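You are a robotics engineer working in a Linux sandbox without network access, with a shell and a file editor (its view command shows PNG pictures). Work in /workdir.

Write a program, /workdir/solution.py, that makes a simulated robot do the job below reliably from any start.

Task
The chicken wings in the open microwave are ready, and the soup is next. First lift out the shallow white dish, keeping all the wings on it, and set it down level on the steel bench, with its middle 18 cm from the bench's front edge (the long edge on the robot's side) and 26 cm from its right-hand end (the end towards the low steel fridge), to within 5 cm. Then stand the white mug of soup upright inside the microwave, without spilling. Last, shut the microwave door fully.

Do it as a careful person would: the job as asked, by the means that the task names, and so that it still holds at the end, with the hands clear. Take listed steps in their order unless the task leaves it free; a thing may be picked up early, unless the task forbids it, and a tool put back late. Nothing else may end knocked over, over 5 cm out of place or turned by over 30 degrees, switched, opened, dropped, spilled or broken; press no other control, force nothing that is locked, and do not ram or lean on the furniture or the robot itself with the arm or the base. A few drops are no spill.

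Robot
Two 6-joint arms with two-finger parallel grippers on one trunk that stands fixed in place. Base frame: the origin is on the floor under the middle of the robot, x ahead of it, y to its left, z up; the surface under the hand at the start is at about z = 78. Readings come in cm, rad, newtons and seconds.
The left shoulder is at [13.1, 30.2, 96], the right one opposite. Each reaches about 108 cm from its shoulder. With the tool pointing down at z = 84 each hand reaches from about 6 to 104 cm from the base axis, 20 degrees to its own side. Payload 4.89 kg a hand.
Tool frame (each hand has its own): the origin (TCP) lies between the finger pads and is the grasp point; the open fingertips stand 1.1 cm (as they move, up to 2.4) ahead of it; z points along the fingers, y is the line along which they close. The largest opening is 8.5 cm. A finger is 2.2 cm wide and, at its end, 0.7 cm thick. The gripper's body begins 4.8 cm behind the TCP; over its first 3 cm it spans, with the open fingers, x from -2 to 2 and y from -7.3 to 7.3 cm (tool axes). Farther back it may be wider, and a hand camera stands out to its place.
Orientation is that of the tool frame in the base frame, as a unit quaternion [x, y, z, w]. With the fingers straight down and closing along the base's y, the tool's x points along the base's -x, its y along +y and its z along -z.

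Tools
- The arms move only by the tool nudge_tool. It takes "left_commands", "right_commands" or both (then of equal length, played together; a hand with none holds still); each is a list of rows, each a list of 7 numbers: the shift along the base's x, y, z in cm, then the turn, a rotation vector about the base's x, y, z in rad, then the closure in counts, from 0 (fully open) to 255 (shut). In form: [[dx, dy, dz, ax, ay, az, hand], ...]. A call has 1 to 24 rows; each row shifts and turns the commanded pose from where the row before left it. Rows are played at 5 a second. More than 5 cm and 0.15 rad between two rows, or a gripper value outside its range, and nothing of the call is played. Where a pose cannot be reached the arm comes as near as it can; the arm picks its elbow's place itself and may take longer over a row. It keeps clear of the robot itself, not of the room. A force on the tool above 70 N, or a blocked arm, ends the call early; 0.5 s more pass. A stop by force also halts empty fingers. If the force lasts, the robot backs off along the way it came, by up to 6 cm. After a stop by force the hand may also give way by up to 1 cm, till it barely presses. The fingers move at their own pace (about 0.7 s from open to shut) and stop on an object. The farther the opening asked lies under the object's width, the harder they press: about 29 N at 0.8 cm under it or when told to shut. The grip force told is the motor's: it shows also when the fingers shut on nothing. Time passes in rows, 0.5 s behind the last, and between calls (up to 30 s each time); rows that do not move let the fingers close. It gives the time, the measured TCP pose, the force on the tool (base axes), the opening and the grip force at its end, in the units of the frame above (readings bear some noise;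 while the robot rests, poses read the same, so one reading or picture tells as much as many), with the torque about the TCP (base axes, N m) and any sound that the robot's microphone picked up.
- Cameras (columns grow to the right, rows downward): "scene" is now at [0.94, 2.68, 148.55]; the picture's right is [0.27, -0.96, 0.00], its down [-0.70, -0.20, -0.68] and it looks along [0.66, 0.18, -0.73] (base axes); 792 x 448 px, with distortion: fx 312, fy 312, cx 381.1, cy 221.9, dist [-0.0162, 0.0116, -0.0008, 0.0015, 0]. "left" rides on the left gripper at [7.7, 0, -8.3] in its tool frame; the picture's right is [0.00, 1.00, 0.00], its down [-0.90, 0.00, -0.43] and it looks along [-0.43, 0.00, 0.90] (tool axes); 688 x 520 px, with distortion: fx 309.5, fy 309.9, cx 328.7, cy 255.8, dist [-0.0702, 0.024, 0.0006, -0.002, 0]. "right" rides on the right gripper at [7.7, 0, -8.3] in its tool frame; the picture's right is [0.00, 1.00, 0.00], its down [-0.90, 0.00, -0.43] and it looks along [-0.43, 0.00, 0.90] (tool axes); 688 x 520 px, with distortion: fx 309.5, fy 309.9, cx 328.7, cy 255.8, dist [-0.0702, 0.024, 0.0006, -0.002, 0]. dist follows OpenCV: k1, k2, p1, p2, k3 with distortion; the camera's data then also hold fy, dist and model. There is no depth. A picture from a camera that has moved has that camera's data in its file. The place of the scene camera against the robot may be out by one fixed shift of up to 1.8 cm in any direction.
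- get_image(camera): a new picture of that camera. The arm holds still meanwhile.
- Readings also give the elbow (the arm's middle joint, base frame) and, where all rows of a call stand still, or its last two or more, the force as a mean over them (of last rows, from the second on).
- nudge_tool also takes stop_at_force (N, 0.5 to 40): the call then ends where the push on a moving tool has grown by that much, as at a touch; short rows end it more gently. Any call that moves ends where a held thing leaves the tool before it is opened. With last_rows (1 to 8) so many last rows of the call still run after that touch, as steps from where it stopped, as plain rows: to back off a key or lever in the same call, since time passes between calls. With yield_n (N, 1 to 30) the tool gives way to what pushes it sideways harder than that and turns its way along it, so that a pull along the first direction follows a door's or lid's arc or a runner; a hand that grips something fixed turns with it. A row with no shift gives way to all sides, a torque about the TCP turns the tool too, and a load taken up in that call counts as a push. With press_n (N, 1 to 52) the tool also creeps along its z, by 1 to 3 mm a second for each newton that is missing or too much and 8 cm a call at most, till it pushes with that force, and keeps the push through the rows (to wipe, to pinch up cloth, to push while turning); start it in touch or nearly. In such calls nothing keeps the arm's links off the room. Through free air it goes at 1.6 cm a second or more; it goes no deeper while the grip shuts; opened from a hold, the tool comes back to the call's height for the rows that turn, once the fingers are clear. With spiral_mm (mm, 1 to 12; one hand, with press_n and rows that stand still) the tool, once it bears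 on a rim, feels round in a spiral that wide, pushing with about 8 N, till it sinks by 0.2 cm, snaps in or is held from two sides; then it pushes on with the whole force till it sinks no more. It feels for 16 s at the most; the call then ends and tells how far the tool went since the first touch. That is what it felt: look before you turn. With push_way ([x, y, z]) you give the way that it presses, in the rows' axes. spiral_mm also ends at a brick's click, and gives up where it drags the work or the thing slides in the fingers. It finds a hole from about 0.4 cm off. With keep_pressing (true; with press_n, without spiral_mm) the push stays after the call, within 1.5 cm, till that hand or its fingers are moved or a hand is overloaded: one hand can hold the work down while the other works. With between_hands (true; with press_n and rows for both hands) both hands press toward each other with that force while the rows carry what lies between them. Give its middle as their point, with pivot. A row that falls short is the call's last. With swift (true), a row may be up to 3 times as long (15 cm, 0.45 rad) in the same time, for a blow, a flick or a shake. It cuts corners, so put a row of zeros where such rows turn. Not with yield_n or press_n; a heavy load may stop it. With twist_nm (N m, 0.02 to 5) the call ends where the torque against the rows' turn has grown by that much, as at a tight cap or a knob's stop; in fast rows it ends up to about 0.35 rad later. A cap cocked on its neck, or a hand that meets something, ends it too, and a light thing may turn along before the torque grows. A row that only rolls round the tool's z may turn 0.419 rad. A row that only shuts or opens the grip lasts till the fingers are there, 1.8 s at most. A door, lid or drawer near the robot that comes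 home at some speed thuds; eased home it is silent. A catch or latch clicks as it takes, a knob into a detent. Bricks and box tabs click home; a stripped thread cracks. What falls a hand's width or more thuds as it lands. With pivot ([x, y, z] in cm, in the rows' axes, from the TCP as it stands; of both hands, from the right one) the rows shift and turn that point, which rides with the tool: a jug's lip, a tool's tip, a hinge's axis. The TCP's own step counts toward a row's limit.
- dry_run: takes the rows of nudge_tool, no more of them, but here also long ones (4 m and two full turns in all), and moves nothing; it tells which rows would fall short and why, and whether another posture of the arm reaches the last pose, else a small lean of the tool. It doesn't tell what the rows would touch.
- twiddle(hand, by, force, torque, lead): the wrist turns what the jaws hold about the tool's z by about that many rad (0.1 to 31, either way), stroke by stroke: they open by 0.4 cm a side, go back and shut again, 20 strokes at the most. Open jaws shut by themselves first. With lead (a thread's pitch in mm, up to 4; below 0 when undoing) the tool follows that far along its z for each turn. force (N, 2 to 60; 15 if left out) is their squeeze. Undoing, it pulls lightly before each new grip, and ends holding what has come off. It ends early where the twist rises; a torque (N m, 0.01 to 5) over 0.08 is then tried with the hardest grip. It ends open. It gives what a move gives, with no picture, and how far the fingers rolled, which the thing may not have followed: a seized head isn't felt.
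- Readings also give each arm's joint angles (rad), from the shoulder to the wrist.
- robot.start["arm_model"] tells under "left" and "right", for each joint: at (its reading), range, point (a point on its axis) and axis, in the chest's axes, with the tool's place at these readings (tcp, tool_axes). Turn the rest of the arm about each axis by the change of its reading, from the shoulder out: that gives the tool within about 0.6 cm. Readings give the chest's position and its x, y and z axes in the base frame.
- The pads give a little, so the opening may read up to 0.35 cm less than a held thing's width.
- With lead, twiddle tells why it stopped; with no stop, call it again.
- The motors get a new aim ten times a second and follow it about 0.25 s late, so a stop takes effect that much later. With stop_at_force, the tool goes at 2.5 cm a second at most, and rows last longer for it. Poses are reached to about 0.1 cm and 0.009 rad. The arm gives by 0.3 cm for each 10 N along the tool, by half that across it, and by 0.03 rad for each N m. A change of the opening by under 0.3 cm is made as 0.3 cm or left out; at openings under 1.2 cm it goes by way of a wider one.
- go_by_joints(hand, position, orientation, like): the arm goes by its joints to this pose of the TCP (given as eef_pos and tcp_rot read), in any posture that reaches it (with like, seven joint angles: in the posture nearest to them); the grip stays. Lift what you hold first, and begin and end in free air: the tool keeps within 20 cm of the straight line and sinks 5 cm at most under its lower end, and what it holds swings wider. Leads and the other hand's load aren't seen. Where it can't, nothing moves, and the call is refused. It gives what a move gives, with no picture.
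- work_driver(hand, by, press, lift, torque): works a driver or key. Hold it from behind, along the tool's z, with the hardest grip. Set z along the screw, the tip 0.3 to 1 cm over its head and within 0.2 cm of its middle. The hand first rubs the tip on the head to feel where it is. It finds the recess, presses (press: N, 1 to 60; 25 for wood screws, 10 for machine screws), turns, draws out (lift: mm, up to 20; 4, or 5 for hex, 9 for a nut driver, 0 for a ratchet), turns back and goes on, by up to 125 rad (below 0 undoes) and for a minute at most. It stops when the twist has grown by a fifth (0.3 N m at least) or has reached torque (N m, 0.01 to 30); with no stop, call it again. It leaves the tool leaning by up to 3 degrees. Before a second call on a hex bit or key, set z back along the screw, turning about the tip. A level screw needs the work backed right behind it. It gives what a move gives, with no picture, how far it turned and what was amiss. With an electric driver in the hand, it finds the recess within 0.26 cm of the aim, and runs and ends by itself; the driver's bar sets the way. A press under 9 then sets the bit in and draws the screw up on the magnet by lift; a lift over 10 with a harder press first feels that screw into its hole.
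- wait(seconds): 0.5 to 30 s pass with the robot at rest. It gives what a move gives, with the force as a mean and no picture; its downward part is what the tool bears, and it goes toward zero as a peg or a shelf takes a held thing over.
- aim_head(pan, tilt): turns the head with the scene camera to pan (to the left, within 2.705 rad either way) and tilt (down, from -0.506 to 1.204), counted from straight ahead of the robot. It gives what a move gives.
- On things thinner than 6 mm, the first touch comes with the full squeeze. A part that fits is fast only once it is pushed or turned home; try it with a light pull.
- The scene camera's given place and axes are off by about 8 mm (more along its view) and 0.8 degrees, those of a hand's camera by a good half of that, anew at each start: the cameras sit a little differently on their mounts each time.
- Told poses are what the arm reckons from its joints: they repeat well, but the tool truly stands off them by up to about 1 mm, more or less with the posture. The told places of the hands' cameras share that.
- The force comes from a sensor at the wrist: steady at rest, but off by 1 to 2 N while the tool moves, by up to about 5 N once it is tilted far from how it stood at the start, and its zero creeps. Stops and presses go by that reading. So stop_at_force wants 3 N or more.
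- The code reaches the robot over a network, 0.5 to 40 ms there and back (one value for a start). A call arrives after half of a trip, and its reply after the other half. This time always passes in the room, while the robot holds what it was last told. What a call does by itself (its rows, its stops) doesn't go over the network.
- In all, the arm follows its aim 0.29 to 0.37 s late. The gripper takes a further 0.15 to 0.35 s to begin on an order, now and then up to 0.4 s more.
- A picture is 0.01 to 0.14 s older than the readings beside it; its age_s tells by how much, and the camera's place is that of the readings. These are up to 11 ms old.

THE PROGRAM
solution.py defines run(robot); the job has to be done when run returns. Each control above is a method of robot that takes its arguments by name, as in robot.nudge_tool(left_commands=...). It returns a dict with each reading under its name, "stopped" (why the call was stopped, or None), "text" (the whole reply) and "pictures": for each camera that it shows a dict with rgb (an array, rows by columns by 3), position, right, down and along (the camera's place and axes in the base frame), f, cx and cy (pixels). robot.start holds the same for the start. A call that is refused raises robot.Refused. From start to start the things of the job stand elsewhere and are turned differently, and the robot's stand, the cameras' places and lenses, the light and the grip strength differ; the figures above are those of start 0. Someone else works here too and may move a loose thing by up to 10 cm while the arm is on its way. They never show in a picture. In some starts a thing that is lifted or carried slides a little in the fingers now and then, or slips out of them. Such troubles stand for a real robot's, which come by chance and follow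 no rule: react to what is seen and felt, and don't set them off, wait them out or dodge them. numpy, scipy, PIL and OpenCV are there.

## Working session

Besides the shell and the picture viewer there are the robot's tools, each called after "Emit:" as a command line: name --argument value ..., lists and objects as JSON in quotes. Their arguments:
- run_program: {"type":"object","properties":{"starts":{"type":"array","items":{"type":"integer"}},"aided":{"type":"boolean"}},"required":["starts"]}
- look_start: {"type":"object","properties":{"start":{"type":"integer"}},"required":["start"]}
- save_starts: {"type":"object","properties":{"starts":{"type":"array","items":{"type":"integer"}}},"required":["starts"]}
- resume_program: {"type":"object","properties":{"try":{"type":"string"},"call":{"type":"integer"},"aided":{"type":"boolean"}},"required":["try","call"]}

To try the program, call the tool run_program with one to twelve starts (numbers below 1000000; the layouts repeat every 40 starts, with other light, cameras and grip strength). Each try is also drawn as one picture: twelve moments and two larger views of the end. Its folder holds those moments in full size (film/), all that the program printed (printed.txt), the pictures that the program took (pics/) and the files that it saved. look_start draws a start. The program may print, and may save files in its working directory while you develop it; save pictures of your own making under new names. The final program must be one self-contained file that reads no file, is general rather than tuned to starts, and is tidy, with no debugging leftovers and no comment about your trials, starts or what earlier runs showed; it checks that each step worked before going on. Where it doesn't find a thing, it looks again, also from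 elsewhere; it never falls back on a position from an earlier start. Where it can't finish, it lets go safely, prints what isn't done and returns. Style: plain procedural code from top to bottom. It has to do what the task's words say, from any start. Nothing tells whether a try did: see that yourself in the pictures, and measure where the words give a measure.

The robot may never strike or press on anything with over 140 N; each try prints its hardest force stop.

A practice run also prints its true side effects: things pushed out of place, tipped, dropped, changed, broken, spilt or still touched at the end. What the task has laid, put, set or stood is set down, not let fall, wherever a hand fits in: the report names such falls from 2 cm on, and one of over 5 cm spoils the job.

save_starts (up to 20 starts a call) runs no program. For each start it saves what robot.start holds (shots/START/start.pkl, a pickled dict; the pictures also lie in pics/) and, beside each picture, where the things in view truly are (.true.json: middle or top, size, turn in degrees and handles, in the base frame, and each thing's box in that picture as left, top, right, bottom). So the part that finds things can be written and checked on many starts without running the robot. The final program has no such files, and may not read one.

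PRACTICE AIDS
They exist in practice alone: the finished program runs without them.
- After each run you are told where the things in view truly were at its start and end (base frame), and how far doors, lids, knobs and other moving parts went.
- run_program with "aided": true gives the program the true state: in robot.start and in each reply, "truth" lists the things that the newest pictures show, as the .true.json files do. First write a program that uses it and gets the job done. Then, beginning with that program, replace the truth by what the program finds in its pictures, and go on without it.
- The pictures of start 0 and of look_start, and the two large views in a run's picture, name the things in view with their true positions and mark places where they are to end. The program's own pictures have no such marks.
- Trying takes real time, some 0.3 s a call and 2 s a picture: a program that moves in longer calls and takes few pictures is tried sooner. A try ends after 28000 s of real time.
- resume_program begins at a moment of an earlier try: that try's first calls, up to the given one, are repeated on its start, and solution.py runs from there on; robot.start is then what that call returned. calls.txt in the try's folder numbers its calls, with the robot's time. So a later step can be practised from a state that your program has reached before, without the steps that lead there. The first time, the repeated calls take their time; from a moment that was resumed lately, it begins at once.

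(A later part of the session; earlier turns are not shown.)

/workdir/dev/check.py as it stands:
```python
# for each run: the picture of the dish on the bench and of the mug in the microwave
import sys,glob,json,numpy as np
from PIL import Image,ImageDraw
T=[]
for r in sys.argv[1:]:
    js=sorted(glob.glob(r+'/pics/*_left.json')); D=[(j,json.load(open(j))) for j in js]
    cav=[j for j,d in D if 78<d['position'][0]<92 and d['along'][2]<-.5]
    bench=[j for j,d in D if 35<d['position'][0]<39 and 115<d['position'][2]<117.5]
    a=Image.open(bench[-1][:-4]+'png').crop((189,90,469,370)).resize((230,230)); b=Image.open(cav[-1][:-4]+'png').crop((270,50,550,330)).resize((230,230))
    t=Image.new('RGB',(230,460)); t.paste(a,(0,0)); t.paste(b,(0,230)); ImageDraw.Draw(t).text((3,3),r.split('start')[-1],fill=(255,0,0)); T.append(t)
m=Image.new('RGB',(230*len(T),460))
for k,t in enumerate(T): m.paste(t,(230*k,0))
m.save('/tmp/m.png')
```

Emit:
run_program --starts '[250,251,252,253,254,255,256,257,258,259,260,261]'

```text
start 250: the program ran to its end; ended at 284 s after 105 calls; force stops 0; side effects: none; picture: runs/050_start250/film.png
truly, at the start (base frame, cm): wing dish middle [111.3, 41.4, 96.7], turned -90.0 degrees; prep bench top [59.5, 53.0, 78.0], turned -90.0 degrees; mug middle [32.7, 47.0, 82.7], turned 169.0 degrees; microwave door middle [75.4, 62.3, 108.2], turned to 85.0 degrees (shut 0.0, open 105.0)
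truly, at the end (base frame, cm): wing dish middle [42.4, 14.1, 79.4], turned -82.0 degrees; prep bench top [59.5, 53.0, 78.0], turned -90.0 degrees; mug middle [107.0, 39.1, 100.1], turned 99.0 degrees; microwave top [118.9, 43.8, 95.3], turned -90.0 degrees; microwave door middle [96.9, 42.3, 108.2], turned to 0.0 degrees (shut 0.0, open 105.0); defrost key middle [96.0, 17.8, 114.8], slid to -0.0 (shut 0.0, open 0.2); half power key middle [96.0, 17.8, 112.8], slid to -0.0 (shut 0.0, open 0.2); number one key middle [96.0, 15.5, 114.1], slid to -0.0 (shut 0.0, open 0.2); medium power key middle [96.0, 17.8, 110.7], slid to -0.0 (shut 0.0, open 0.2); number two key middle [96.0, 13.3, 114.1], slid to -0.0 (shut 0.0, open 0.2); full power key middle [96.0, 17.8, 108.7], slid to -0.0 (shut 0.0, open 0.2); number three key middle [96.0, 15.5, 110.6], slid to -0.0 (shut 0.0, open 0.2); number four key middle [96.0, 13.3, 110.6], slid to -0.0 (shut 0.0, open 0.2); time key middle [96.0, 17.8, 105.9], slid to -0.0 (shut 0.0, open 0.2); number five key middle [96.0, 15.5, 107.1], slid to -0.0 (shut 0.0, open 0.2); number six key middle [96.0, 13.3, 107.1], slid to -0.0 (shut 0.0, open 0.2)
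truly, parts that move: microwave door turns from 0 (shut) to 105 (open) degrees: 85 at the start, -0 to 85 on the way, 0 at the end; defrost key slides from 0 (shut) to 2 (open) mm: -0 at the start, -0 to -0 on the way, -0 at the end; half power key slides from 0 (shut) to 2 (open) mm: -0 at the start, -0 to -0 on the way, -0 at the end; medium power key slides from 0 (shut) to 2 (open) mm: -0 at the start, -0 to -0 on the way, -0 at the end; full power key slides from 0 (shut) to 2 (open) mm: -0 at the start, -0 to -0 on the way, -0 at the end; number one key slides from 0 (shut) to 2 (open) mm: -0 at the start, -0 to -0 on the way, -0 at the end; number three key slides from 0 (shut) to 2 (open) mm: -0 at the start, -0 to -0 on the way, -0 at the end; time key slides from 0 (shut) to 2 (open) mm: -0 at the start, -0 to -0 on the way, -0 at the end
Done: the dish is on the bench, the mug is in the microwave, the door is shut.

start 251: the program ran to its end; ended at 277 s after 103 calls; force stops 0; side effects: none; picture: runs/050_start251/film.png
truly, at the start (base frame, cm): wing dish middle [111.3, 31.4, 96.7], turned -90.0 degrees; prep bench top [59.5, 43.0, 78.0], turned -90.0 degrees; mug middle [54.8, 24.0, 82.7], turned 1.0 degrees; microwave top [118.9, 33.8, 95.3], turned -90.0 degrees; microwave door middle [75.4, 52.3, 108.2], turned to 85.0 degrees (shut 0.0, open 105.0)
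truly, at the end (base frame, cm): wing dish middle [43.8, 5.3, 79.4], turned -86.0 degrees; prep bench top [59.5, 43.0, 78.0], turned -90.0 degrees; mug middle [106.7, 30.0, 100.1], turned 98.0 degrees; microwave door middle [96.9, 32.3, 108.2], turned to 0.0 degrees (shut 0.0, open 105.0); defrost key middle [96.0, 7.8, 114.8], slid to -0.0 (shut 0.0, open 0.2); half power key middle [96.0, 7.8, 112.8], slid to -0.0 (shut 0.0, open 0.2); number one key middle [96.0, 5.5, 114.1], slid to -0.0 (shut 0.0, open 0.2); medium power key middle [96.0, 7.8, 110.7], slid to -0.0 (shut 0.0, open 0.2); full power key middle [96.0, 7.8, 108.7], slid to -0.0 (shut 0.0, open 0.2); number two key middle [96.0, 3.3, 114.1], slid to -0.0 (shut 0.0, open 0.2); number three key middle [96.0, 5.5, 110.6], slid to -0.0 (shut 0.0, open 0.2); number four key middle [96.0, 3.3, 110.6], slid to -0.0 (shut 0.0, open 0.2); time key middle [96.0, 7.8, 105.9], slid to -0.0 (shut 0.0, open 0.2); number five key middle [96.0, 5.5, 107.1], slid to -0.0 (shut 0.0, open 0.2); number six key middle [96.0, 3.3, 107.1], slid to -0.0 (shut 0.0, open 0.2); stop key middle [96.0, 7.8, 103.1], slid to -0.0 (shut 0.0, open 0.2)
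truly, parts that move: microwave door turns from 0 (shut) to 105 (open) degrees: 85 at the start, -0 to 85 on the way, 0 at the end; defrost key slides from 0 (shut) to 2 (open) mm: -0 at the start, -0 to -0 on the way, -0 at the end; half power key slides from 0 (shut) to 2 (open) mm: -0 at the start, -0 to -0 on the way, -0 at the end; medium power key slides from 0 (shut) to 2 (open) mm: -0 at the start, -0 to -0 on the way, -0 at the end; full power key slides from 0 (shut) to 2 (open) mm: -0 at the start, -0 to -0 on the way, -0 at the end; number one key slides from 0 (shut) to 2 (open) mm: -0 at the start, -0 to -0 on the way, -0 at the end; time key slides from 0 (shut) to 2 (open) mm: -0 at the start, -0 to -0 on the way, -0 at the end; number three key slides from 0 (shut) to 2 (open) mm: -0 at the start, -0 to -0 on the way, -0 at the end
Done: the dish is on the bench, the mug is in the microwave, the door is shut.

start 252: the program ran to its end; ended at 286 s after 107 calls; force stops 0; side effects: none; picture: runs/050_start252/film.png
truly, at the start (base frame, cm): wing dish middle [111.3, 31.4, 96.7], turned -90.0 degrees; prep bench top [59.5, 43.0, 78.0], turned -90.0 degrees; mug middle [57.3, 24.8, 82.7], turned -79.0 degrees; microwave door middle [75.4, 52.3, 108.2], turned to 85.0 degrees (shut 0.0, open 105.0); microfibre cloth middle [59.5, 39.5, 78.3], its own corners [[51.4, 46.6, 78.1], [51.4, 46.0, 78.3], [51.8, 46.1, 78.4], [52.1, 46.4, 78.6]], 27% lying open
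truly, at the end (base frame, cm): wing dish middle [43.6, 4.9, 79.4], turned -88.0 degrees; prep bench top [59.5, 43.0, 78.0], turned -90.0 degrees; mug middle [106.9, 29.4, 100.1], turned 98.0 degrees; microwave top [118.9, 33.8, 95.3], turned -90.0 degrees; microwave door middle [96.9, 32.3, 108.2], turned to 0.0 degrees (shut 0.0, open 105.0); defrost key middle [96.0, 7.8, 114.8], slid to -0.0 (shut 0.0, open 0.2); half power key middle [96.0, 7.8, 112.8], slid to -0.0 (shut 0.0, open 0.2); number one key middle [96.0, 5.5, 114.1], slid to -0.0 (shut 0.0, open 0.2); medium power key middle [96.0, 7.8, 110.7], slid to -0.0 (shut 0.0, open 0.2); full power key middle [96.0, 7.8, 108.7], slid to -0.0 (shut 0.0, open 0.2); number two key middle [96.0, 3.3, 114.1], slid to -0.0 (shut 0.0, open 0.2); number three key middle [96.0, 5.5, 110.6], slid to -0.0 (shut 0.0, open 0.2); number four key middle [96.0, 3.3, 110.6], slid to -0.0 (shut 0.0, open 0.2); time key middle [96.0, 7.8, 105.9], slid to -0.0 (shut 0.0, open 0.2); number five key middle [96.0, 5.5, 107.1], slid to -0.0 (shut 0.0, open 0.2); number six key middle [96.0, 3.3, 107.1], slid to -0.0 (shut 0.0, open 0.2)
truly, parts that move: microwave door turns from 0 (shut) to 105 (open) degrees: 85 at the start, -0 to 85 on the way, 0 at the end; defrost key slides from 0 (shut) to 2 (open) mm: -0 at the start, -0 to -0 on the way, -0 at the end; half power key slides from 0 (shut) to 2 (open) mm: -0 at the start, -0 to -0 on the way, -0 at the end; medium power key slides from 0 (shut) to 2 (open) mm: -0 at the start, -0 to -0 on the way, -0 at the end; full power key slides from 0 (shut) to 2 (open) mm: -0 at the start, -0 to -0 on the way, -0 at the end; number one key slides from 0 (shut) to 2 (open) mm: -0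 at the start, -0 to -0 on the way, -0 at the end; time key slides from 0 (shut) to 2 (open) mm: -0 at the start, -0 to -0 on the way, -0 at the end; number three key slides from 0 (shut) to 2 (open) mm: -0 at the start, -0 to -0 on the way, -0 at the end
Done: the dish is on the bench, the mug is in the microwave, the door is shut.

start 253: the program ran to its end; ended at 275 s after 104 calls; force stops 0; side effects: none; picture: runs/050_start253/film.png
truly, at the start (base frame, cm): wing dish middle [111.3, 41.4, 96.7], turned -90.0 degrees; prep bench top [59.5, 53.0, 78.0], turned -90.0 degrees; mug middle [42.9, 33.2, 82.7], turned 0.0 degrees; microwave door middle [75.4, 62.3, 108.2], turned to 85.0 degrees (shut 0.0, open 105.0); microfibre cloth middle [59.5, 49.5, 78.3], its own corners [[51.4, 56.6, 78.1], [51.4, 56.0, 78.3], [51.8, 56.1, 78.4], [52.1, 56.4, 78.6]], 27% lying open; soup tub lid middle [59.0, 91.5, 91.8], turned -90.0 degrees
truly, at the end (base frame, cm): wing dish middle [44.0, 15.6, 79.4], turned -78.0 degrees; prep bench top [59.5, 53.0, 78.0], turned -90.0 degrees; mug middle [106.9, 40.0, 100.1], turned 99.0 degrees; microwave door middle [96.9, 42.3, 108.2], turned to 0.0 degrees (shut 0.0, open 105.0); defrost key middle [96.0, 17.8, 114.8], slid to -0.0 (shut 0.0, open 0.2); half power key middle [96.0, 17.8, 112.8], slid to -0.0 (shut 0.0, open 0.2); number one key middle [96.0, 15.5, 114.1], slid to -0.0 (shut 0.0, open 0.2); medium power key middle [96.0, 17.8, 110.7], slid to -0.0 (shut 0.0, open 0.2); full power key middle [96.0, 17.8, 108.7], slid to -0.0 (shut 0.0, open 0.2); number two key middle [96.0, 13.3, 114.1], slid to -0.0 (shut 0.0, open 0.2); number three key middle [96.0, 15.5, 110.6], slid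 to -0.0 (shut 0.0, open 0.2); number four key middle [96.0, 13.3, 110.6], slid to -0.0 (shut 0.0, open 0.2); time key middle [96.0, 17.8, 105.9], slid to -0.0 (shut 0.0, open 0.2); number five key middle [96.0, 15.5, 107.1], slid to -0.0 (shut 0.0, open 0.2); number six key middle [96.0, 13.3, 107.1], slid to -0.0 (shut 0.0, open 0.2); stop key middle [96.0, 17.8, 103.1], slid to -0.0 (shut 0.0, open 0.2)
truly, parts that move: microwave door turns from 0 (shut) to 105 (open) degrees: 85 at the start, -0 to 85 on the way, 0 at the end; defrost key slides from 0 (shut) to 2 (open) mm: -0 at the start, -0 to -0 on the way, -0 at the end; half power key slides from 0 (shut) to 2 (open) mm: -0 at the start, -0 to -0 on the way, -0 at the end; medium power key slides from 0 (shut) to 2 (open) mm: -0 at the start, -0 to -0 on the way, -0 at the end; full power key slides from 0 (shut) to 2 (open) mm: -0 at the start, -0 to -0 on the way, -0 at the end; number one key slides from 0 (shut) to 2 (open) mm: -0 at the start, -0 to -0 on the way, -0 at the end; number three key slides from 0 (shut) to 2 (open) mm: -0 at the start, -0 to -0 on the way, -0 at the end; time key slides from 0 (shut) to 2 (open) mm: -0 at the start, -0 to -0 on the way, -0 at the end
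Done: the dish is on the bench, the mug is in the microwave, the door is shut.

start 254: the program ran to its end; ended at 282 s after 105 calls; force stops 0; side effects: none; picture: runs/050_start254/film.png
truly, at the start (base frame, cm): wing dish middle [111.2, 31.4, 96.7], turned -90.0 degrees; prep bench top [59.5, 43.0, 78.0], turned -90.0 degrees; mug middle [37.9, 37.4, 82.7], turned 66.0 degrees; microwave door middle [75.4, 52.3, 108.2], turned to 85.0 degrees (shut 0.0, open 105.0)
truly, at the end (base frame, cm): wing dish middle [43.8, 4.5, 79.4], turned -87.0 degrees; prep bench top [59.5, 43.0, 78.0], turned -90.0 degrees; mug middle [106.9, 29.4, 100.1], turned 95.0 degrees; microwave top [118.9, 33.8, 95.3], turned -90.0 degrees; microwave door middle [96.9, 32.4, 108.2], turned to 0.0 degrees (shut 0.0, open 105.0); defrost key middle [96.0, 7.8, 114.8], slid to -0.0 (shut 0.0, open 0.2); half power key middle [96.0, 7.8, 112.8], slid to -0.0 (shut 0.0, open 0.2); number one key middle [96.0, 5.5, 114.1], slid to -0.0 (shut 0.0, open 0.2); medium power key middle [96.0, 7.8, 110.7], slid to -0.0 (shut 0.0, open 0.2); full power key middle [96.0, 7.8, 108.7], slid to -0.0 (shut 0.0, open 0.2); number two key middle [96.0, 3.3, 114.1], slid to -0.0 (shut 0.0, open 0.2); number three key middle [96.0, 5.5, 110.6], slid to -0.0 (shut 0.0, open 0.2); number four key middle [96.0, 3.3, 110.6], slid to -0.0 (shut 0.0, open 0.2); time key middle [96.0, 7.8, 105.9], slid to -0.0 (shut 0.0, open 0.2); number five key middle [96.0, 5.5, 107.1], slid to -0.0 (shut 0.0, open 0.2); number six key middle [96.0, 3.3, 107.1], slid to -0.0 (shut 0.0, open 0.2)
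truly, parts that move: microwave door turns from 0 (shut) to 105 (open) degrees: 85 at the start, -0 to 85 on the way, 0 at the end; defrost key slides from 0 (shut) to 2 (open) mm: -0 at the start, -0 to -0 on the way, -0 at the end; half power key slides from 0 (shut) to 2 (open) mm: -0 at the start, -0 to -0 on the way, -0 at the end; medium power key slides from 0 (shut) to 2 (open) mm: -0 at the start, -0 to -0 on the way, -0 at the end; full power key slides from 0 (shut) to 2 (open) mm: -0 at the start, -0 to -0 on the way, -0 at the end; number one key slides from 0 (shut) to 2 (open) mm: -0 at the start, -0 to -0 on the way, -0 at the end; time key slides from 0 (shut) to 2 (open) mm: -0 at the start, -0 to -0 on the way, -0 at the end; number three key slides from 0 (shut) to 2 (open) mm: -0 at the start, -0 to -0 on the way, -0 at the end
Done: the dish is on the bench, the mug is in the microwave, the door is shut.

start 255: the program ran to its end; ended at 311 s after 119 calls; force stops 0; side effects: none; picture: runs/050_start255/film.png
truly, at the start (base frame, cm): wing dish middle [111.3, 31.4, 96.7], turned -90.0 degrees; prep bench top [59.5, 43.0, 78.0], turned -90.0 degrees; mug middle [40.2, 24.5, 82.7], turned 118.0 degrees; microwave door middle [75.4, 52.3, 108.2], turned to 85.0 degrees (shut 0.0, open 105.0)
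truly, at the end (base frame, cm): wing dish middle [43.7, 4.9, 79.4], turned -90.0 degrees; prep bench top [59.5, 43.0, 78.0], turned -90.0 degrees; mug middle [106.4, 29.6, 100.1], turned 97.0 degrees; microwave top [118.9, 33.8, 95.3], turned -90.0 degrees; microwave door middle [96.9, 32.3, 108.2], turned to 0.0 degrees (shut 0.0, open 105.0); defrost key middle [96.0, 7.8, 114.8], slid to -0.0 (shut 0.0, open 0.2); half power key middle [96.0, 7.8, 112.8], slid to -0.0 (shut 0.0, open 0.2); number one key middle [96.0, 5.5, 114.1], slid to -0.0 (shut 0.0, open 0.2); medium power key middle [96.0, 7.8, 110.7], slid to -0.0 (shut 0.0, open 0.2); full power key middle [96.0, 7.8, 108.7], slid to -0.0 (shut 0.0, open 0.2); number two key middle [96.0, 3.3, 114.1], slid to -0.0 (shut 0.0, open 0.2); number three key middle [96.0, 5.5, 110.6], slid to -0.0 (shut 0.0, open 0.2); number four key middle [96.0, 3.3, 110.6], slid to -0.0 (shut 0.0, open 0.2); time key middle [96.0, 7.8, 105.9], slid to -0.0 (shut 0.0, open 0.2); number five key middle [96.0, 5.5, 107.1], slid to -0.0 (shut 0.0, open 0.2); number six key middle [96.0, 3.3, 107.1], slid to -0.0 (shut 0.0, open 0.2)
truly, parts that move: microwave door turns from 0 (shut) to 105 (open) degrees: 85 at the start, -0 to 85 on the way, 0 at the end; half power key slides from 0 (shut) to 2 (open) mm: -0 at the start, -0 to -0 on the way, -0 at the end; defrost key slides from 0 (shut) to 2 (open) mm: -0 at the start, -0 to -0 on the way, -0 at the end; medium power key slides from 0 (shut) to 2 (open) mm: -0 at the start, -0 to -0 on the way, -0 at the end; full power key slides from 0 (shut) to 2 (open) mm: -0 at the start, -0 to -0 on the way, -0 at the end; number one key slides from 0 (shut) to 2 (open) mm: -0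 at the start, -0 to -0 on the way, -0 at the end; time key slides from 0 (shut) to 2 (open) mm: -0 at the start, -0 to -0 on the way, -0 at the end; number three key slides from 0 (shut) to 2 (open) mm: -0 at the start, -0 to -0 on the way, -0 at the end
Done: the dish is on the bench, the mug is in the microwave, the door is shut.

start 256: the program ran to its end; ended at 282 s after 105 calls; force stops 0; side effects: none; picture: runs/050_start256/film.png
truly, at the start (base frame, cm): wing dish middle [111.3, 31.4, 96.7], turned -90.0 degrees; prep bench top [59.5, 43.0, 78.0], turned -90.0 degrees; mug middle [43.3, 24.5, 82.7], turned -67.0 degrees; microwave door middle [75.4, 52.3, 108.2], turned to 85.0 degrees (shut 0.0, open 105.0)
truly, at the end (base frame, cm): wing dish middle [42.0, 5.5, 79.4], turned -87.0 degrees; prep bench top [59.5, 43.0, 78.0], turned -90.0 degrees; mug middle [106.9, 30.2, 100.1], turned 98.0 degrees; microwave door middle [96.9, 32.3, 108.2], turned to 0.0 degrees (shut 0.0, open 105.0); defrost key middle [96.0, 7.8, 114.8], slid to -0.0 (shut 0.0, open 0.2); half power key middle [96.0, 7.8, 112.8], slid to -0.0 (shut 0.0, open 0.2); number one key middle [96.0, 5.5, 114.1], slid to -0.0 (shut 0.0, open 0.2); medium power key middle [96.0, 7.8, 110.7], slid to -0.0 (shut 0.0, open 0.2); full power key middle [96.0, 7.8, 108.7], slid to -0.0 (shut 0.0, open 0.2); number two key middle [96.0, 3.3, 114.1], slid to -0.0 (shut 0.0, open 0.2); number three key middle [96.0, 5.5, 110.6], slid to -0.0 (shut 0.0, open 0.2); number four key middle [96.0, 3.3, 110.6], slid to -0.0 (shut 0.0, open 0.2); time key middle [96.0, 7.8, 105.9], slid to -0.0 (shut 0.0, open 0.2); number five key middle [96.0, 5.5, 107.1],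 slid to -0.0 (shut 0.0, open 0.2); number six key middle [96.0, 3.3, 107.1], slid to -0.0 (shut 0.0, open 0.2); stop key middle [96.0, 7.8, 103.1], slid to -0.0 (shut 0.0, open 0.2)
truly, parts that move: microwave door turns from 0 (shut) to 105 (open) degrees: 85 at the start, -0 to 85 on the way, 0 at the end; defrost key slides from 0 (shut) to 2 (open) mm: -0 at the start, -0 to -0 on the way, -0 at the end; half power key slides from 0 (shut) to 2 (open) mm: -0 at the start, -0 to -0 on the way, -0 at the end; medium power key slides from 0 (shut) to 2 (open) mm: -0 at the start, -0 to -0 on the way, -0 at the end; full power key slides from 0 (shut) to 2 (open) mm: -0 at the start, -0 to -0 on the way, -0 at the end; number one key slides from 0 (shut) to 2 (open) mm: -0 at the start, -0 to -0 on the way, -0 at the end; time key slides from 0 (shut) to 2 (open) mm: -0 at the start, -0 to -0 on the way, -0 at the end; number three key slides from 0 (shut) to 2 (open) mm: -0 at the start, -0 to -0 on the way, -0 at the end
Done: the dish is on the bench, the mug is in the microwave, the door is shut.

start 257: the program ran to its end; ended at 282 s after 105 calls; force stops 0; side effects: none; picture: runs/050_start257/film.png
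truly, at the start (base frame, cm): wing dish middle [111.3, 31.4, 96.7], turned -90.0 degrees; prep bench top [59.5, 43.0, 78.0], turned -90.0 degrees; mug middle [43.1, 28.2, 82.7], turned -60.0 degrees; microwave door middle [75.4, 52.3, 108.2], turned to 85.0 degrees (shut 0.0, open 105.0); dial middle [64.0, -15.0, 82.8], turned to 0.0 degrees (shut 0.0, open 355.0); kitchen timer middle [64.0, -15.0, 79.7], turned -110.0 degrees
truly, at the end (base frame, cm): wing dish middle [42.0, 4.9, 79.4], turned -89.0 degrees; prep bench top [59.5, 43.0, 78.0], turned -90.0 degrees; mug middle [106.7, 29.9, 100.1], turned 98.0 degrees; microwave top [118.9, 33.8, 95.3], turned -90.0 degrees; microwave door middle [96.9, 32.3, 108.2], turned to 0.0 degrees (shut 0.0, open 105.0); defrost key middle [96.0, 7.8, 114.8], slid to -0.0 (shut 0.0, open 0.2); half power key middle [96.0, 7.8, 112.8], slid to -0.0 (shut 0.0, open 0.2); number one key middle [96.0, 5.5, 114.1], slid to -0.0 (shut 0.0, open 0.2); medium power key middle [96.0, 7.8, 110.7], slid to -0.0 (shut 0.0, open 0.2); full power key middle [96.0, 7.8, 108.7], slid to -0.0 (shut 0.0, open 0.2); number two key middle [96.0, 3.3, 114.1], slid to -0.0 (shut 0.0, open 0.2); number three key middle [96.0, 5.5, 110.6], slid to -0.0 (shut 0.0, open 0.2); number four key middle [96.0, 3.3, 110.6], slid to -0.0 (shut 0.0, open 0.2); time key middle [96.0, 7.8, 105.9], slid to -0.0 (shut 0.0, open 0.2); number five key middle [96.0, 5.5, 107.1], slid to -0.0 (shut 0.0, open 0.2); number six key middle [96.0, 3.3, 107.1], slid to -0.0 (shut 0.0, open 0.2)
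truly, parts that move: microwave door turns from 0 (shut) to 105 (open) degrees: 85 at the start, -0 to 85 on the way, 0 at the end; dial turns from 0 (shut) to 355 (open) degrees: 0 at the start, 0 to 0 on the way, 0 at the end; defrost key slides from 0 (shut) to 2 (open) mm: -0 at the start, -0 to -0 on the way, -0 at the end; half power key slides from 0 (shut) to 2 (open) mm: -0 at the start, -0 to -0 on the way, -0 at the end; medium power key slides from 0 (shut) to 2 (open) mm: -0 at the start, -0 to -0 on the way, -0 at the end; full power key slides from 0 (shut) to 2 (open) mm: -0 at the start, -0 to -0 on the way, -0 at the end; number one key slides from 0 (shut) to 2 (open) mm: -0 at the start, -0 to -0 on the way, -0 at the end; time key slides from 0 (shut) to 2 (open) mm: -0 at the start, -0 to -0 on the way, -0 at the end
Done: the dish is on the bench, the mug is in the microwave, the door is shut.

start 258: the program ran to its end; ended at 352 s after 135 calls; force stops 0; side effects: none; picture: runs/050_start258/film.png
truly, at the start (base frame, cm): wing dish middle [111.3, 36.4, 96.7], turned -90.0 degrees; prep bench top [59.5, 48.0, 78.0], turned -90.0 degrees; mug middle [40.6, 28.2, 82.7], turned -93.0 degrees; microwave door middle [75.4, 57.3, 108.2], turned to 85.0 degrees (shut 0.0, open 105.0)
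truly, at the end (base frame, cm): wing dish middle [43.6, 10.0, 79.4], turned -83.0 degrees; prep bench top [59.5, 48.0, 78.0], turned -90.0 degrees; mug middle [106.6, 35.0, 100.1], turned 98.0 degrees; microwave door middle [96.9, 37.3, 108.2], turned to 0.0 degrees (shut 0.0, open 105.0); defrost key middle [96.0, 12.8, 114.8], slid to -0.0 (shut 0.0, open 0.2); half power key middle [96.0, 12.8, 112.8], slid to -0.0 (shut 0.0, open 0.2); number one key middle [96.0, 10.5, 114.1], slid to -0.0 (shut 0.0, open 0.2); medium power key middle [96.0, 12.8, 110.7], slid to -0.0 (shut 0.0, open 0.2); full power key middle [96.0, 12.8, 108.7], slid to -0.0 (shut 0.0, open 0.2); number two key middle [96.0, 8.3, 114.1], slid to -0.0 (shut 0.0, open 0.2); number three key middle [96.0, 10.5, 110.6], slid to -0.0 (shut 0.0, open 0.2); number four key middle [96.0, 8.3, 110.6], slid to -0.0 (shut 0.0, open 0.2); time key middle [96.0, 12.8, 105.9], slid to -0.0 (shut 0.0, open 0.2); number five key middle [96.0, 10.5, 107.1], slid to -0.0 (shut 0.0, open 0.2); number six key middle [96.0, 8.3, 107.1], slid to -0.0 (shut 0.0, open 0.2); stop key middle [96.0, 12.8, 103.1], slid to -0.0 (shut 0.0, open 0.2)
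truly, parts that move: microwave door turns from 0 (shut) to 105 (open) degrees: 85 at the start, -0 to 85 on the way, 0 at the end; defrost key slides from 0 (shut) to 2 (open) mm: -0 at the start, -0 to -0 on the way, -0 at the end; half power key slides from 0 (shut) to 2 (open) mm: -0 at the start, -0 to -0 on the way, -0 at the end; medium power key slides from 0 (shut) to 2 (open) mm: -0 at the start, -0 to -0 on the way, -0 at the end; full power key slides from 0 (shut) to 2 (open) mm: -0 at the start, -0 to -0 on the way, -0 at the end; number one key slides from 0 (shut) to 2 (open) mm: -0 at the start, -0 to -0 on the way, -0 at the end; time key slides from 0 (shut) to 2 (open) mm: -0 at the start, -0 to -0 on the way, -0 at the end; number three key slides from 0 (shut) to 2 (open) mm: -0 at the start, -0 to -0 on the way, -0 at the end
Done: the dish is on the bench, the mug is in the microwave, the door is shut.

start 259: the program ran to its end; ended at 386 s after 153 calls; force stops 0; side effects: none; picture: runs/050_start259/film.png
truly, at the start (base frame, cm): wing dish middle [111.3, 41.4, 96.7], turned -90.0 degrees; prep bench top [59.5, 53.0, 78.0], turned -90.0 degrees; mug middle [31.2, 50.3, 82.7], turned -178.0 degrees; microwave door middle [75.4, 62.3, 108.2], turned to 85.0 degrees (shut 0.0, open 105.0); dial middle [64.0, -5.0, 82.8], turned to 0.0 degrees (shut 0.0, open 355.0); kitchen timer middle [64.0, -5.0, 79.7], turned -110.0 degrees
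truly, at the end (base frame, cm): wing dish middle [43.7, 16.3, 79.4], turned -76.0 degrees; prep bench top [59.5, 53.0, 78.0], turned -90.0 degrees; mug middle [106.7, 40.6, 100.1], turned 97.0 degrees; microwave door middle [96.9, 42.3, 108.2], turned to 0.0 degrees (shut 0.0, open 105.0); defrost key middle [96.0, 17.8, 114.8], slid to -0.0 (shut 0.0, open 0.2); half power key middle [96.0, 17.8, 112.8], slid to -0.0 (shut 0.0, open 0.2); number one key middle [96.0, 15.5, 114.1], slid to -0.0 (shut 0.0, open 0.2); medium power key middle [96.0, 17.8, 110.7], slid to -0.0 (shut 0.0, open 0.2); full power key middle [96.0, 17.8, 108.7], slid to -0.0 (shut 0.0, open 0.2); number two key middle [96.0, 13.3, 114.1], slid to -0.0 (shut 0.0, open 0.2); number three key middle [96.0, 15.5, 110.6], slid to -0.0 (shut 0.0, open 0.2); number four key middle [96.0, 13.3, 110.6], slid to -0.0 (shut 0.0, open 0.2); time key middle [96.0, 17.8, 105.9], slid to -0.0 (shut 0.0, open 0.2); number five key middle [96.0, 15.5, 107.1], slid to -0.0 (shut 0.0, open 0.2); number six key middle [96.0, 13.3, 107.1], slid to -0.0 (shut 0.0, open 0.2); stop key middle [96.0, 17.8, 103.1], slid to -0.0 (shut 0.0, open 0.2)
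truly, parts that move: microwave door turns from 0 (shut) to 105 (open) degrees: 85 at the start, -0 to 85 on the way, 0 at the end; dial turns from 0 (shut) to 355 (open) degrees: 0 at the start, 0 to 0 on the way, 0 at the end; defrost key slides from 0 (shut) to 2 (open) mm: -0 at the start, -0 to -0 on the way, -0 at the end; half power key slides from 0 (shut) to 2 (open) mm: -0 at the start, -0 to -0 on the way, -0 at the end; medium power key slides from 0 (shut) to 2 (open) mm: -0 at the start, -0 to -0 on the way, -0 at the end; full power key slides from 0 (shut) to 2 (open) mm: -0 at the start, -0 to -0 on the way, -0 at the end; number one key slides from 0 (shut) to 2 (open) mm: -0 at the start, -0 to -0 on the way, -0 at the end; number three key slides from 0 (shut) to 2 (open) mm: -0 at the start, -0 to -0 on the way, -0 at the end
Done: the dish is on the bench, the mug is in the microwave, the door is shut.

start 260: the program ran to its end; ended at 280 s after 106 calls; force stops 0; side effects: none; picture: runs/050_start260/film.png
truly, at the start (base frame, cm): wing dish middle [111.3, 31.4, 96.7], turned -90.0 degrees; prep bench top [59.5, 43.0, 78.0], turned -90.0 degrees; mug middle [31.9, 34.8, 82.7], turned 57.0 degrees; microwave top [118.9, 33.8, 95.3], turned -90.0 degrees; microwave door middle [75.4, 52.3, 108.2], turned to 85.0 degrees (shut 0.0, open 105.0)
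truly, at the end (base frame, cm): wing dish middle [43.1, 4.5, 79.4], turned -88.0 degrees; prep bench top [59.5, 43.0, 78.0], turned -90.0 degrees; mug middle [106.6, 29.8, 100.1], turned 98.0 degrees; microwave top [118.9, 33.8, 95.3], turned -90.0 degrees; microwave door middle [96.9, 32.3, 108.2], turned to 0.0 degrees (shut 0.0, open 105.0); defrost key middle [96.0, 7.8, 114.8], slid to -0.0 (shut 0.0, open 0.2); half power key middle [96.0, 7.8, 112.8], slid to -0.0 (shut 0.0, open 0.2); number one key middle [96.0, 5.5, 114.1], slid to -0.0 (shut 0.0, open 0.2); medium power key middle [96.0, 7.8, 110.7], slid to -0.0 (shut 0.0, open 0.2); number two key middle [96.0, 3.3, 114.1], slid to -0.0 (shut 0.0, open 0.2); full power key middle [96.0, 7.8, 108.7], slid to -0.0 (shut 0.0, open 0.2); number three key middle [96.0, 5.5, 110.6], slid to -0.0 (shut 0.0, open 0.2); number four key middle [96.0, 3.3, 110.6], slid to -0.0 (shut 0.0, open 0.2); time key middle [96.0, 7.8, 105.9], slid to -0.0 (shut 0.0, open 0.2); number five key middle [96.0, 5.5, 107.1], slid to -0.0 (shut 0.0, open 0.2); number six key middle [96.0, 3.3, 107.1], slid to -0.0 (shut 0.0, open 0.2)
truly, parts that move: microwave door turns from 0 (shut) to 105 (open) degrees: 85 at the start, -0 to 85 on the way, 0 at the end; defrost key slides from 0 (shut) to 2 (open) mm: -0 at the start, -0 to -0 on the way, -0 at the end; half power key slides from 0 (shut) to 2 (open) mm: -0 at the start, -0 to -0 on the way, -0 at the end; medium power key slides from 0 (shut) to 2 (open) mm: -0 at the start, -0 to -0 on the way, -0 at the end; full power key slides from 0 (shut) to 2 (open) mm: -0 at the start, -0 to -0 on the way, -0 at the end; number one key slides from 0 (shut) to 2 (open) mm: -0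 at the start, -0 to -0 on the way, -0 at the end; time key slides from 0 (shut) to 2 (open) mm: -0 at the start, -0 to -0 on the way, -0 at the end; number three key slides from 0 (shut) to 2 (open) mm: -0 at the start, -0 to -0 on the way, -0 at the end
Done: the dish is on the bench, the mug is in the microwave, the door is shut.

start 261: the program ran to its end; ended at 281 s after 107 calls; force stops 0; side effects: none; picture: runs/050_start261/film.png
truly, at the start (base frame, cm): wing dish middle [111.3, 31.4, 96.7], turned -90.0 degrees; prep bench top [59.5, 43.0, 78.0], turned -90.0 degrees; mug middle [29.5, 30.3, 82.7], turned -101.0 degrees; microwave door middle [75.4, 52.3, 108.2], turned to 85.0 degrees (shut 0.0, open 105.0); dial middle [64.0, -15.0, 82.8], turned to 0.0 degrees (shut 0.0, open 355.0); kitchen timer middle [64.0, -15.0, 79.7], turned -110.0 degrees
truly, at the end (base frame, cm): wing dish middle [43.4, 4.4, 79.4], turned -88.0 degrees; prep bench top [59.5, 43.0, 78.0], turned -90.0 degrees; mug middle [106.8, 29.3, 100.1], turned 101.0 degrees; microwave top [118.9, 33.8, 95.3], turned -90.0 degrees; microwave door middle [96.9, 32.3, 108.2], turned to 0.0 degrees (shut 0.0, open 105.0); defrost key middle [96.0, 7.8, 114.8], slid to -0.0 (shut 0.0, open 0.2); half power key middle [96.0, 7.8, 112.8], slid to -0.0 (shut 0.0, open 0.2); number one key middle [96.0, 5.5, 114.1], slid to -0.0 (shut 0.0, open 0.2); medium power key middle [96.0, 7.8, 110.7], slid to -0.0 (shut 0.0, open 0.2); number two key middle [96.0, 3.3, 114.1], slid to -0.0 (shut 0.0, open 0.2); full power key middle [96.0, 7.8, 108.7], slid to -0.0 (shut 0.0, open 0.2); number three key middle [96.0, 5.5, 110.6], slid to -0.0 (shut 0.0,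 open 0.2); number four key middle [96.0, 3.3, 110.6], slid to -0.0 (shut 0.0, open 0.2); time key middle [96.0, 7.8, 105.9], slid to -0.0 (shut 0.0, open 0.2); number five key middle [96.0, 5.5, 107.1], slid to -0.0 (shut 0.0, open 0.2); number six key middle [96.0, 3.3, 107.1], slid to -0.0 (shut 0.0, open 0.2)
truly, parts that move: microwave door turns from 0 (shut) to 105 (open) degrees: 85 at the start, -0 to 85 on the way, 0 at the end; dial turns from 0 (shut) to 355 (open) degrees: 0 at the start, 0 to 0 on the way, 0 at the end; half power key slides from 0 (shut) to 2 (open) mm: -0 at the start, -0 to -0 on the way, -0 at the end; defrost key slides from 0 (shut) to 2 (open) mm: -0 at the start, -0 to -0 on the way, -0 at the end; medium power key slides from 0 (shut) to 2 (open) mm: -0 at the start, -0 to -0 on the way, -0 at the end; full power key slides from 0 (shut) to 2 (open) mm: -0 at the start, -0 to -0 on the way, -0 at the end; time key slides from 0 (shut) to 2 (open) mm: -0 at the start, -0 to -0 on the way, -0 at the end; number one key slides from 0 (shut) to 2 (open) mm: -0 at the start, -0 to -0 on the way, -0 at the end
Done: the dish is on the bench, the mug is in the microwave, the door is shut.
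```

```bash
cd /workdir && python3 dev/check.py runs/050_start25[0-5] && cp /tmp/m.png /tmp/m1.png && python3 dev/check.py runs/050_start25[6-9] runs/050_start26[01] && python3 -c "
from PIL import Image
a=Image.open('/tmp/m1.png');b=Image.open('/tmp/m.png');m=Image.new('RGB',(a.width,a.height*2));m.paste(a,(0,0));m.paste(b,(0,a.height));m.save('/tmp/mm.png')"; head -c 1200 runs/050_start259/calls.txt; echo; for s in 255 258 259; do echo == $s; grep -n -i -E "left the|stopp|thud|slid" runs/050_start$s/calls.txt | cut -c1-220; done
```

```text
1 3.4 s nudge_tool
2 7.3 s nudge_tool
3 7.3 s get_image
4 9.0 s nudge_tool
5 9.1 s get_image
6 10.2 s nudge_tool
7 10.2 s get_image
8 14.4 s nudge_tool
9 14.4 s get_image
10 21.3 s nudge_tool
11 21.3 s get_image
12 23.6 s nudge_tool
13 23.7 s get_image
14 28.9 s nudge_tool
15 30.4 s nudge_tool
16 31.5 s nudge_tool
17 33.3 s nudge_tool
18 33.4 s get_image
19 35.7 s nudge_tool
20 40.8 s nudge_tool
21 42.3 s nudge_tool
22 43.4 s nudge_tool
23 45.2 s nudge_tool
24 45.3 s get_image
25 47.6 s nudge_tool
26 52.7 s nudge_tool
27 54.1 s nudge_tool
28 55.2 s nudge_tool
29 57.2 s nudge_tool
30 57.3 s get_image
31 59.6 s nudge_tool
32 64.7 s nudge_tool
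33 66.2 s nudge_tool
34 67.4 s nudge_tool
35 69.3 s nudge_tool
36 69.3 s get_image
37 71.6 s nudge_tool
38 76.7 s nudge_tool
39 78.2 s nudge_tool
40 79.3 s nudge_tool
41 81.1 s nudge_tool
42 81.2 s get_image
43 83.6 s nudge_tool
44 88.6 s nudge_tool
45 90.1 s nudge_tool
46 91.2 s nudge_tool
47 93.1 s nudge_tool
48 93.1 s get_image
49 95.4 s nudge_tool
50 100.5 s nudge_tool
51 102.0 s nudge_tool
52 103.0 s nudge_tool
53 104.9 s nudge_tool
54 104.9 s get_image
55 107.3 s nudge_tool
56 112.4 s nudge_tool
57 113.9 s nudge_tool
58 115.0 s nudge_tool

== 255
== 258
== 259
```

View /tmp/mm.png

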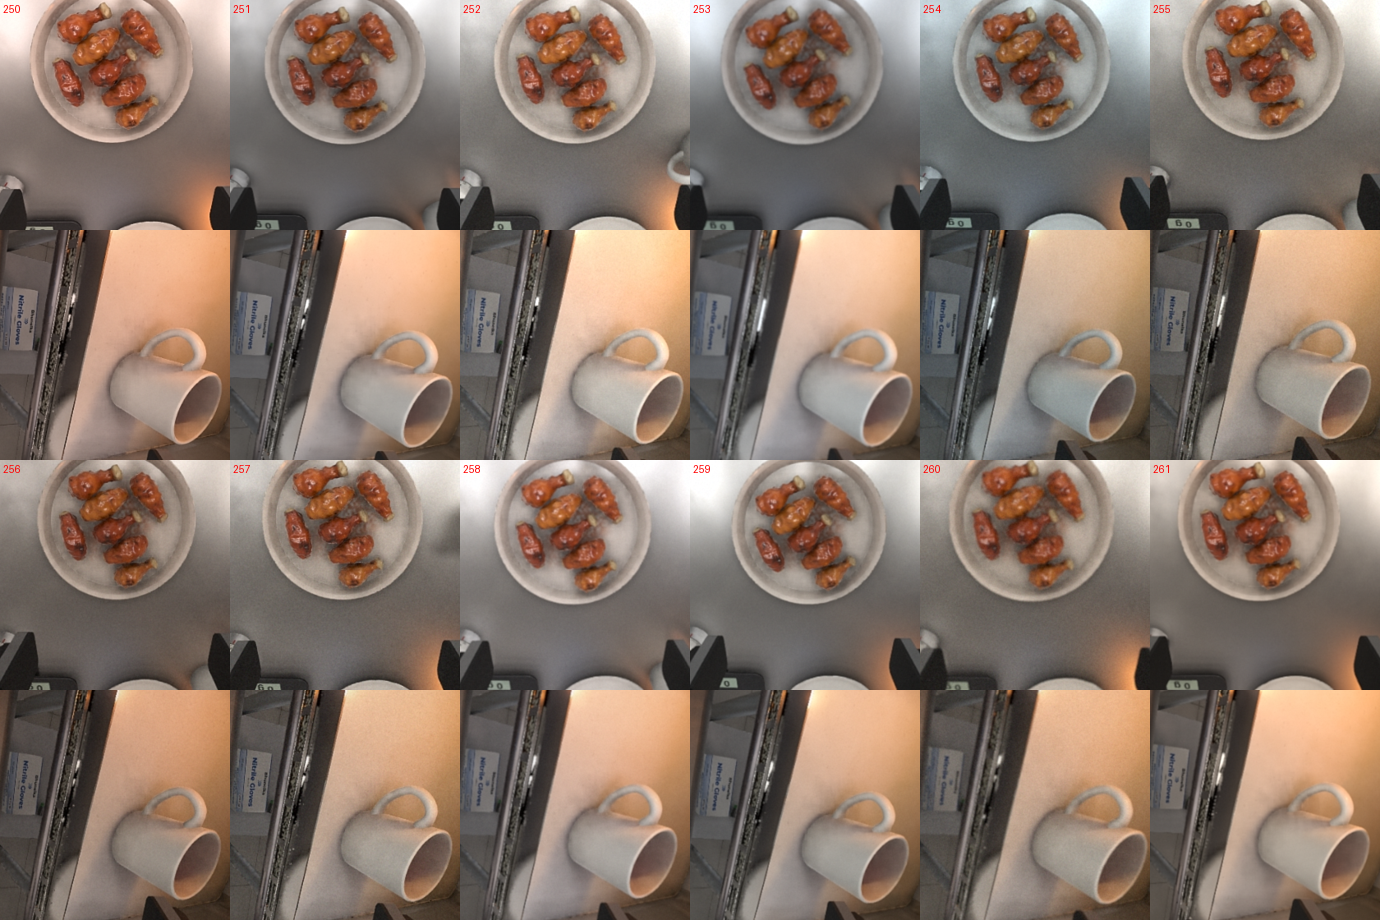

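```bash
cd /workdir && for s in 255 258 259 250; do echo == $s; awk '{printf "%s:%s%s ", $1, $2, substr($4,1,1)}' runs/050_start$s/calls.txt; echo; done; ls runs/050_start259 runs/050_start259/pics; cat dev/res.sh; cat dev/build.sh; cat dev/lg.sh
```

```text
== 255
1:3.1n 2:6.7n 3:6.7g 4:8.3n 5:8.3g 6:9.4n 7:9.4g 8:13.4n 9:13.4g 10:19.8n 11:19.8g 12:22.0n 13:22.0g 14:26.9n 15:28.8n 16:32.0n 17:33.8n 18:34.8n 19:38.1n 20:41.3n 21:41.3g 22:44.3n 23:44.3g 24:47.0n 25:47.0g 26:51.8n 27:51.8g 28:57.1n 29:61.9n 30:61.9g 31:63.4n 32:66.8n 33:68.6n 34:70.2n 35:71.3n 36:73.1n 37:75.1n 38:76.1n 39:81.0n 40:85.8n 41:85.8g 42:91.0n 43:95.8n 44:95.8g 45:97.4n 46:100.6n 47:102.4n 48:104.0n 49:105.7n 50:107.9n 51:110.1n 52:112.1n 53:114.4n 54:116.0n 55:118.0n 56:119.2n 57:123.3n 58:127.3n 59:127.3g 60:132.6n 61:137.4n 62:139.2g 63:143.8n 64:148.4n 65:150.3n 66:150.3g 67:152.3n 68:156.1n 69:157.1n 70:158.9n 71:161.2n 72:166.4n 73:169.0n 74:171.3n 75:173.3n 76:176.3n 77:177.7n 78:180.0n 79:184.4n 80:186.0n 81:189.0n 82:193.7n 83:198.3n 84:200.1g 85:205.5n 86:205.5g 87:211.3n 88:213.1g 89:217.8n 90:222.4n 91:227.0n 92:227.0g 93:229.6n 94:233.0n 95:235.1n 96:236.7n 97:239.9n 98:244.7n 99:247.4n 100:249.2n 101:250.7n 102:254.3n 103:258.5n 104:263.1n 105:267.8n 106:269.6g 107:274.4n 108:279.2n 109:279.2g 110:285.1n 111:285.1g 112:287.4n 113:290.8n 114:292.6n 115:295.1n 116:300.5n 117:304.5n 118:309.2n 119:311.0n 
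== 258
1:2.9n 2:6.7n 3:6.7g 4:8.3n 5:8.3g 6:9.5n 7:9.5g 8:13.7n 9:13.7g 10:20.4n 11:20.4g 12:22.7n 13:22.7g 14:27.5n 15:29.6n 16:33.0n 17:34.9n 18:36.0n 19:39.3n 20:42.6n 21:42.6g 22:45.8n 23:45.8g 24:48.5n 25:48.6g 26:53.1n 27:53.1g 28:55.3n 29:55.3g 30:56.8n 31:60.1n 32:62.2n 33:64.0n 34:68.3n 35:72.6n 36:75.6n 37:76.7n 38:78.4n 39:80.5n 40:81.7n 41:86.0n 42:90.3n 43:90.3g 44:95.1n 45:99.4n 46:99.4g 47:101.0n 48:104.5n 49:106.4n 50:108.2n 51:109.3n 52:111.6n 53:112.7n 54:114.5n 55:116.6n 56:117.7n 57:122.0n 58:126.3n 59:126.3g 60:131.1n 61:135.4n 62:135.4g 63:137.0n 64:140.5n 65:142.6n 66:144.3n 67:145.4n 68:147.7n 69:150.4n 70:152.3n 71:154.4n 72:155.7n 73:159.8n 74:164.0n 75:164.0g 76:169.2n 77:173.9n 78:175.8g 79:180.5n 80:185.2n 81:187.1n 82:187.1g 83:189.2n 84:193.2n 85:194.3n 86:196.4n 87:198.8n 88:204.2n 89:206.9n 90:209.2n 91:211.3n 92:214.4n 93:215.9n 94:218.3n 95:222.8n 96:224.5n 97:227.6n 98:232.3n 99:237.0n 100:238.9g 101:244.4n 102:244.5g 103:250.4n 104:252.3g 105:257.0n 106:261.8n 107:266.5n 108:266.5g 109:269.2n 110:272.6n 111:274.5n 112:276.2n 113:279.5n 114:284.4n 115:287.1n 116:288.8n 117:290.3n 118:294.2n 119:298.5n 120:303.2n 121:307.9n 122:309.8g 123:314.6n 124:319.3n 125:319.3g 126:325.2n 127:325.3g 128:327.6n 129:331.1n 130:333.1n 131:335.6n 132:341.2n 133:345.3n 134:350.0n 135:351.9n 
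== 259
1:3.4n 2:7.3n 3:7.3g 4:9.0n 5:9.1g 6:10.2n 7:10.2g 8:14.4n 9:14.4g 10:21.3n 11:21.3g 12:23.6n 13:23.7g 14:28.9n 15:30.4n 16:31.5n 17:33.3n 18:33.4g 19:35.7n 20:40.8n 21:42.3n 22:43.4n 23:45.2n 24:45.3g 25:47.6n 26:52.7n 27:54.1n 28:55.2n 29:57.2n 30:57.3g 31:59.6n 32:64.7n 33:66.2n 34:67.4n 35:69.3n 36:69.3g 37:71.6n 38:76.7n 39:78.2n 40:79.3n 41:81.1n 42:81.2g 43:83.6n 44:88.6n 45:90.1n 46:91.2n 47:93.1n 48:93.1g 49:95.4n 50:100.5n 51:102.0n 52:103.0n 53:104.9n 54:104.9g 55:107.3n 56:112.4n 57:113.9n 58:115.0n 59:116.8n 60:116.9g 61:119.2n 62:124.8n 63:126.6n 64:129.9n 65:131.8n 66:132.8n 67:136.1n 68:139.4n 69:139.4g 70:145.1n 71:145.1g 72:150.3n 73:154.9n 74:156.8g 75:161.3n 76:165.8n 77:167.6n 78:167.7g 79:169.7n 80:173.6n 81:174.6n 82:180.9n 83:183.2n 84:188.6n 85:192.2n 86:194.4n 87:196.7n 88:199.8n 89:201.3n 90:203.7n 91:209.0n 92:210.7n 93:213.8n 94:218.4n 95:223.1n 96:225.0g 97:230.2n 98:230.3g 99:233.1n 100:233.2g 101:235.9n 102:235.9g 103:239.0n 104:239.0g 105:244.5n 106:249.6n 107:249.6g 108:251.1n 109:254.6n 110:256.4n 111:257.9n 112:262.0n 113:264.3n 114:266.5n 115:268.8n 116:271.4n 117:273.2n 118:275.3n 119:276.6n 120:281.3n 121:285.9n 122:287.8g 123:292.4n 124:297.1n 125:301.8n 126:301.8g 127:304.5n 128:308.0n 129:309.9n 130:311.6n 131:314.8n 132:319.7n 133:323.0n 134:324.9n 135:325.8n 136:329.4n 137:333.7n 138:338.2n 139:342.6n 140:344.5g 141:349.2n 142:353.9n 143:353.9g 144:359.8n 145:359.8g 146:362.3n 147:365.7n 148:367.6n 149:370.1n 150:375.6n 151:379.6n 152:384.5n 153:386.4n 
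== 250
1:3.3n 2:7.0n 3:7.0g 4:8.6n 5:8.6g 6:9.7n 7:9.7g 8:13.8n 9:13.9g 10:20.3n 11:20.3g 12:22.6n 13:22.6g 14:27.3n 15:29.2n 16:32.5n 17:34.4n 18:35.5n 19:38.8n 20:42.1n 21:42.1g 22:47.8n 23:47.8g 24:53.0n 25:57.7n 26:59.5g 27:64.0n 28:68.5n 29:70.4n 30:70.5g 31:72.5n 32:76.2n 33:77.3n 34:79.4n 35:81.7n 36:87.2n 37:89.9n 38:92.2n 39:94.3n 40:97.4n 41:98.9n 42:101.2n 43:105.7n 44:107.4n 45:110.5n 46:115.2n 47:119.9n 48:121.8g 49:127.1n 50:127.1g 51:130.3n 52:130.3g 53:133.0n 54:133.1g 55:136.4n 56:136.4g 57:141.9n 58:147.0n 59:147.0g 60:148.6n 61:151.9n 62:154.0n 63:155.7n 64:159.4n 65:161.7n 66:164.0n 67:166.3n 68:168.3n 69:170.2n 70:172.3n 71:173.6n 72:178.3n 73:183.1n 74:184.9g 75:189.4n 76:193.9n 77:198.4n 78:198.4g 79:201.2n 80:204.5n 81:206.6n 82:208.3n 83:211.9n 84:216.8n 85:220.1n 86:221.8n 87:222.7n 88:226.6n 89:231.0n 90:235.5n 91:240.0n 92:241.9g 93:246.6n 94:251.3n 95:251.3g 96:257.2n 97:257.2g 98:259.6n 99:263.1n 100:265.0n 101:267.5n 102:273.0n 103:277.1n 104:281.9n 105:283.8n 
runs/050_start259:
calls.txt
film
film.png
pics
printed.txt
solution.py

runs/050_start259/pics:
000_left.json
000_left.png
000_right.json
000_right.png
000_scene.json
000_scene.png
004_left.json
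004_left.png
006_left.json
006_left.png
008_left.json
008_left.png
011_left.json
011_left.png
014_left.json
014_left.png
016_left.json
016_left.png
022_left.json
022_left.png
030_left.json
030_left.png
038_left.json
038_left.png
046_left.json
046_left.png
054_left.json
054_left.png
062_left.json
062_left.png
070_left.json
070_left.png
078_left.json
078_left.png
090_left.json
090_left.png
092_left.json
092_left.png
101_left.json
101_left.png
126_left.json
126_left.png
128_left.json
128_left.png
131_left.json
131_left.png
133_left.json
133_left.png
137_left.json
137_left.png
159_left.json
159_left.png
179_left.json
179_left.png
181_left.json
181_left.png
#!/bin/bash
# res.sh BODYFILE : build a solution that runs BODY(rig) from a resumed state
cd /workdir; { cat dev/p1_head.py; echo; cat dev/p2[a-e]_*.py; echo; cat dev/p3_steps.py; cat $1; cat dev/logger.py; } > solution.py; python3 -m py_compile solution.py && echo built
#!/bin/bash
cd /workdir; { cat dev/p1_head.py; echo; cat dev/p2[a-e]_*.py; echo; cat dev/p3_steps.py dev/logger.py; } > solution.py; python3 -m py_compile solution.py && echo built
#!/bin/bash
# lg.sh RUN [grep pattern]
sed -E 's/, /,/g; s/stopped in row [0-9]+( \(left hand\))?: //; s/the force on the tool changed by as much as was asked[^ ]*.{0,40} (dish|mug)/force \1/; s/the force on the tool changed.*/force/; s/  +/ /g; s/^([0-9]+) (move|feel|set_fingers)\/([a-z_]+)/\1 \2:\3/; s/move://' runs/$1/log.txt | grep -E "${2:-.}"
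```

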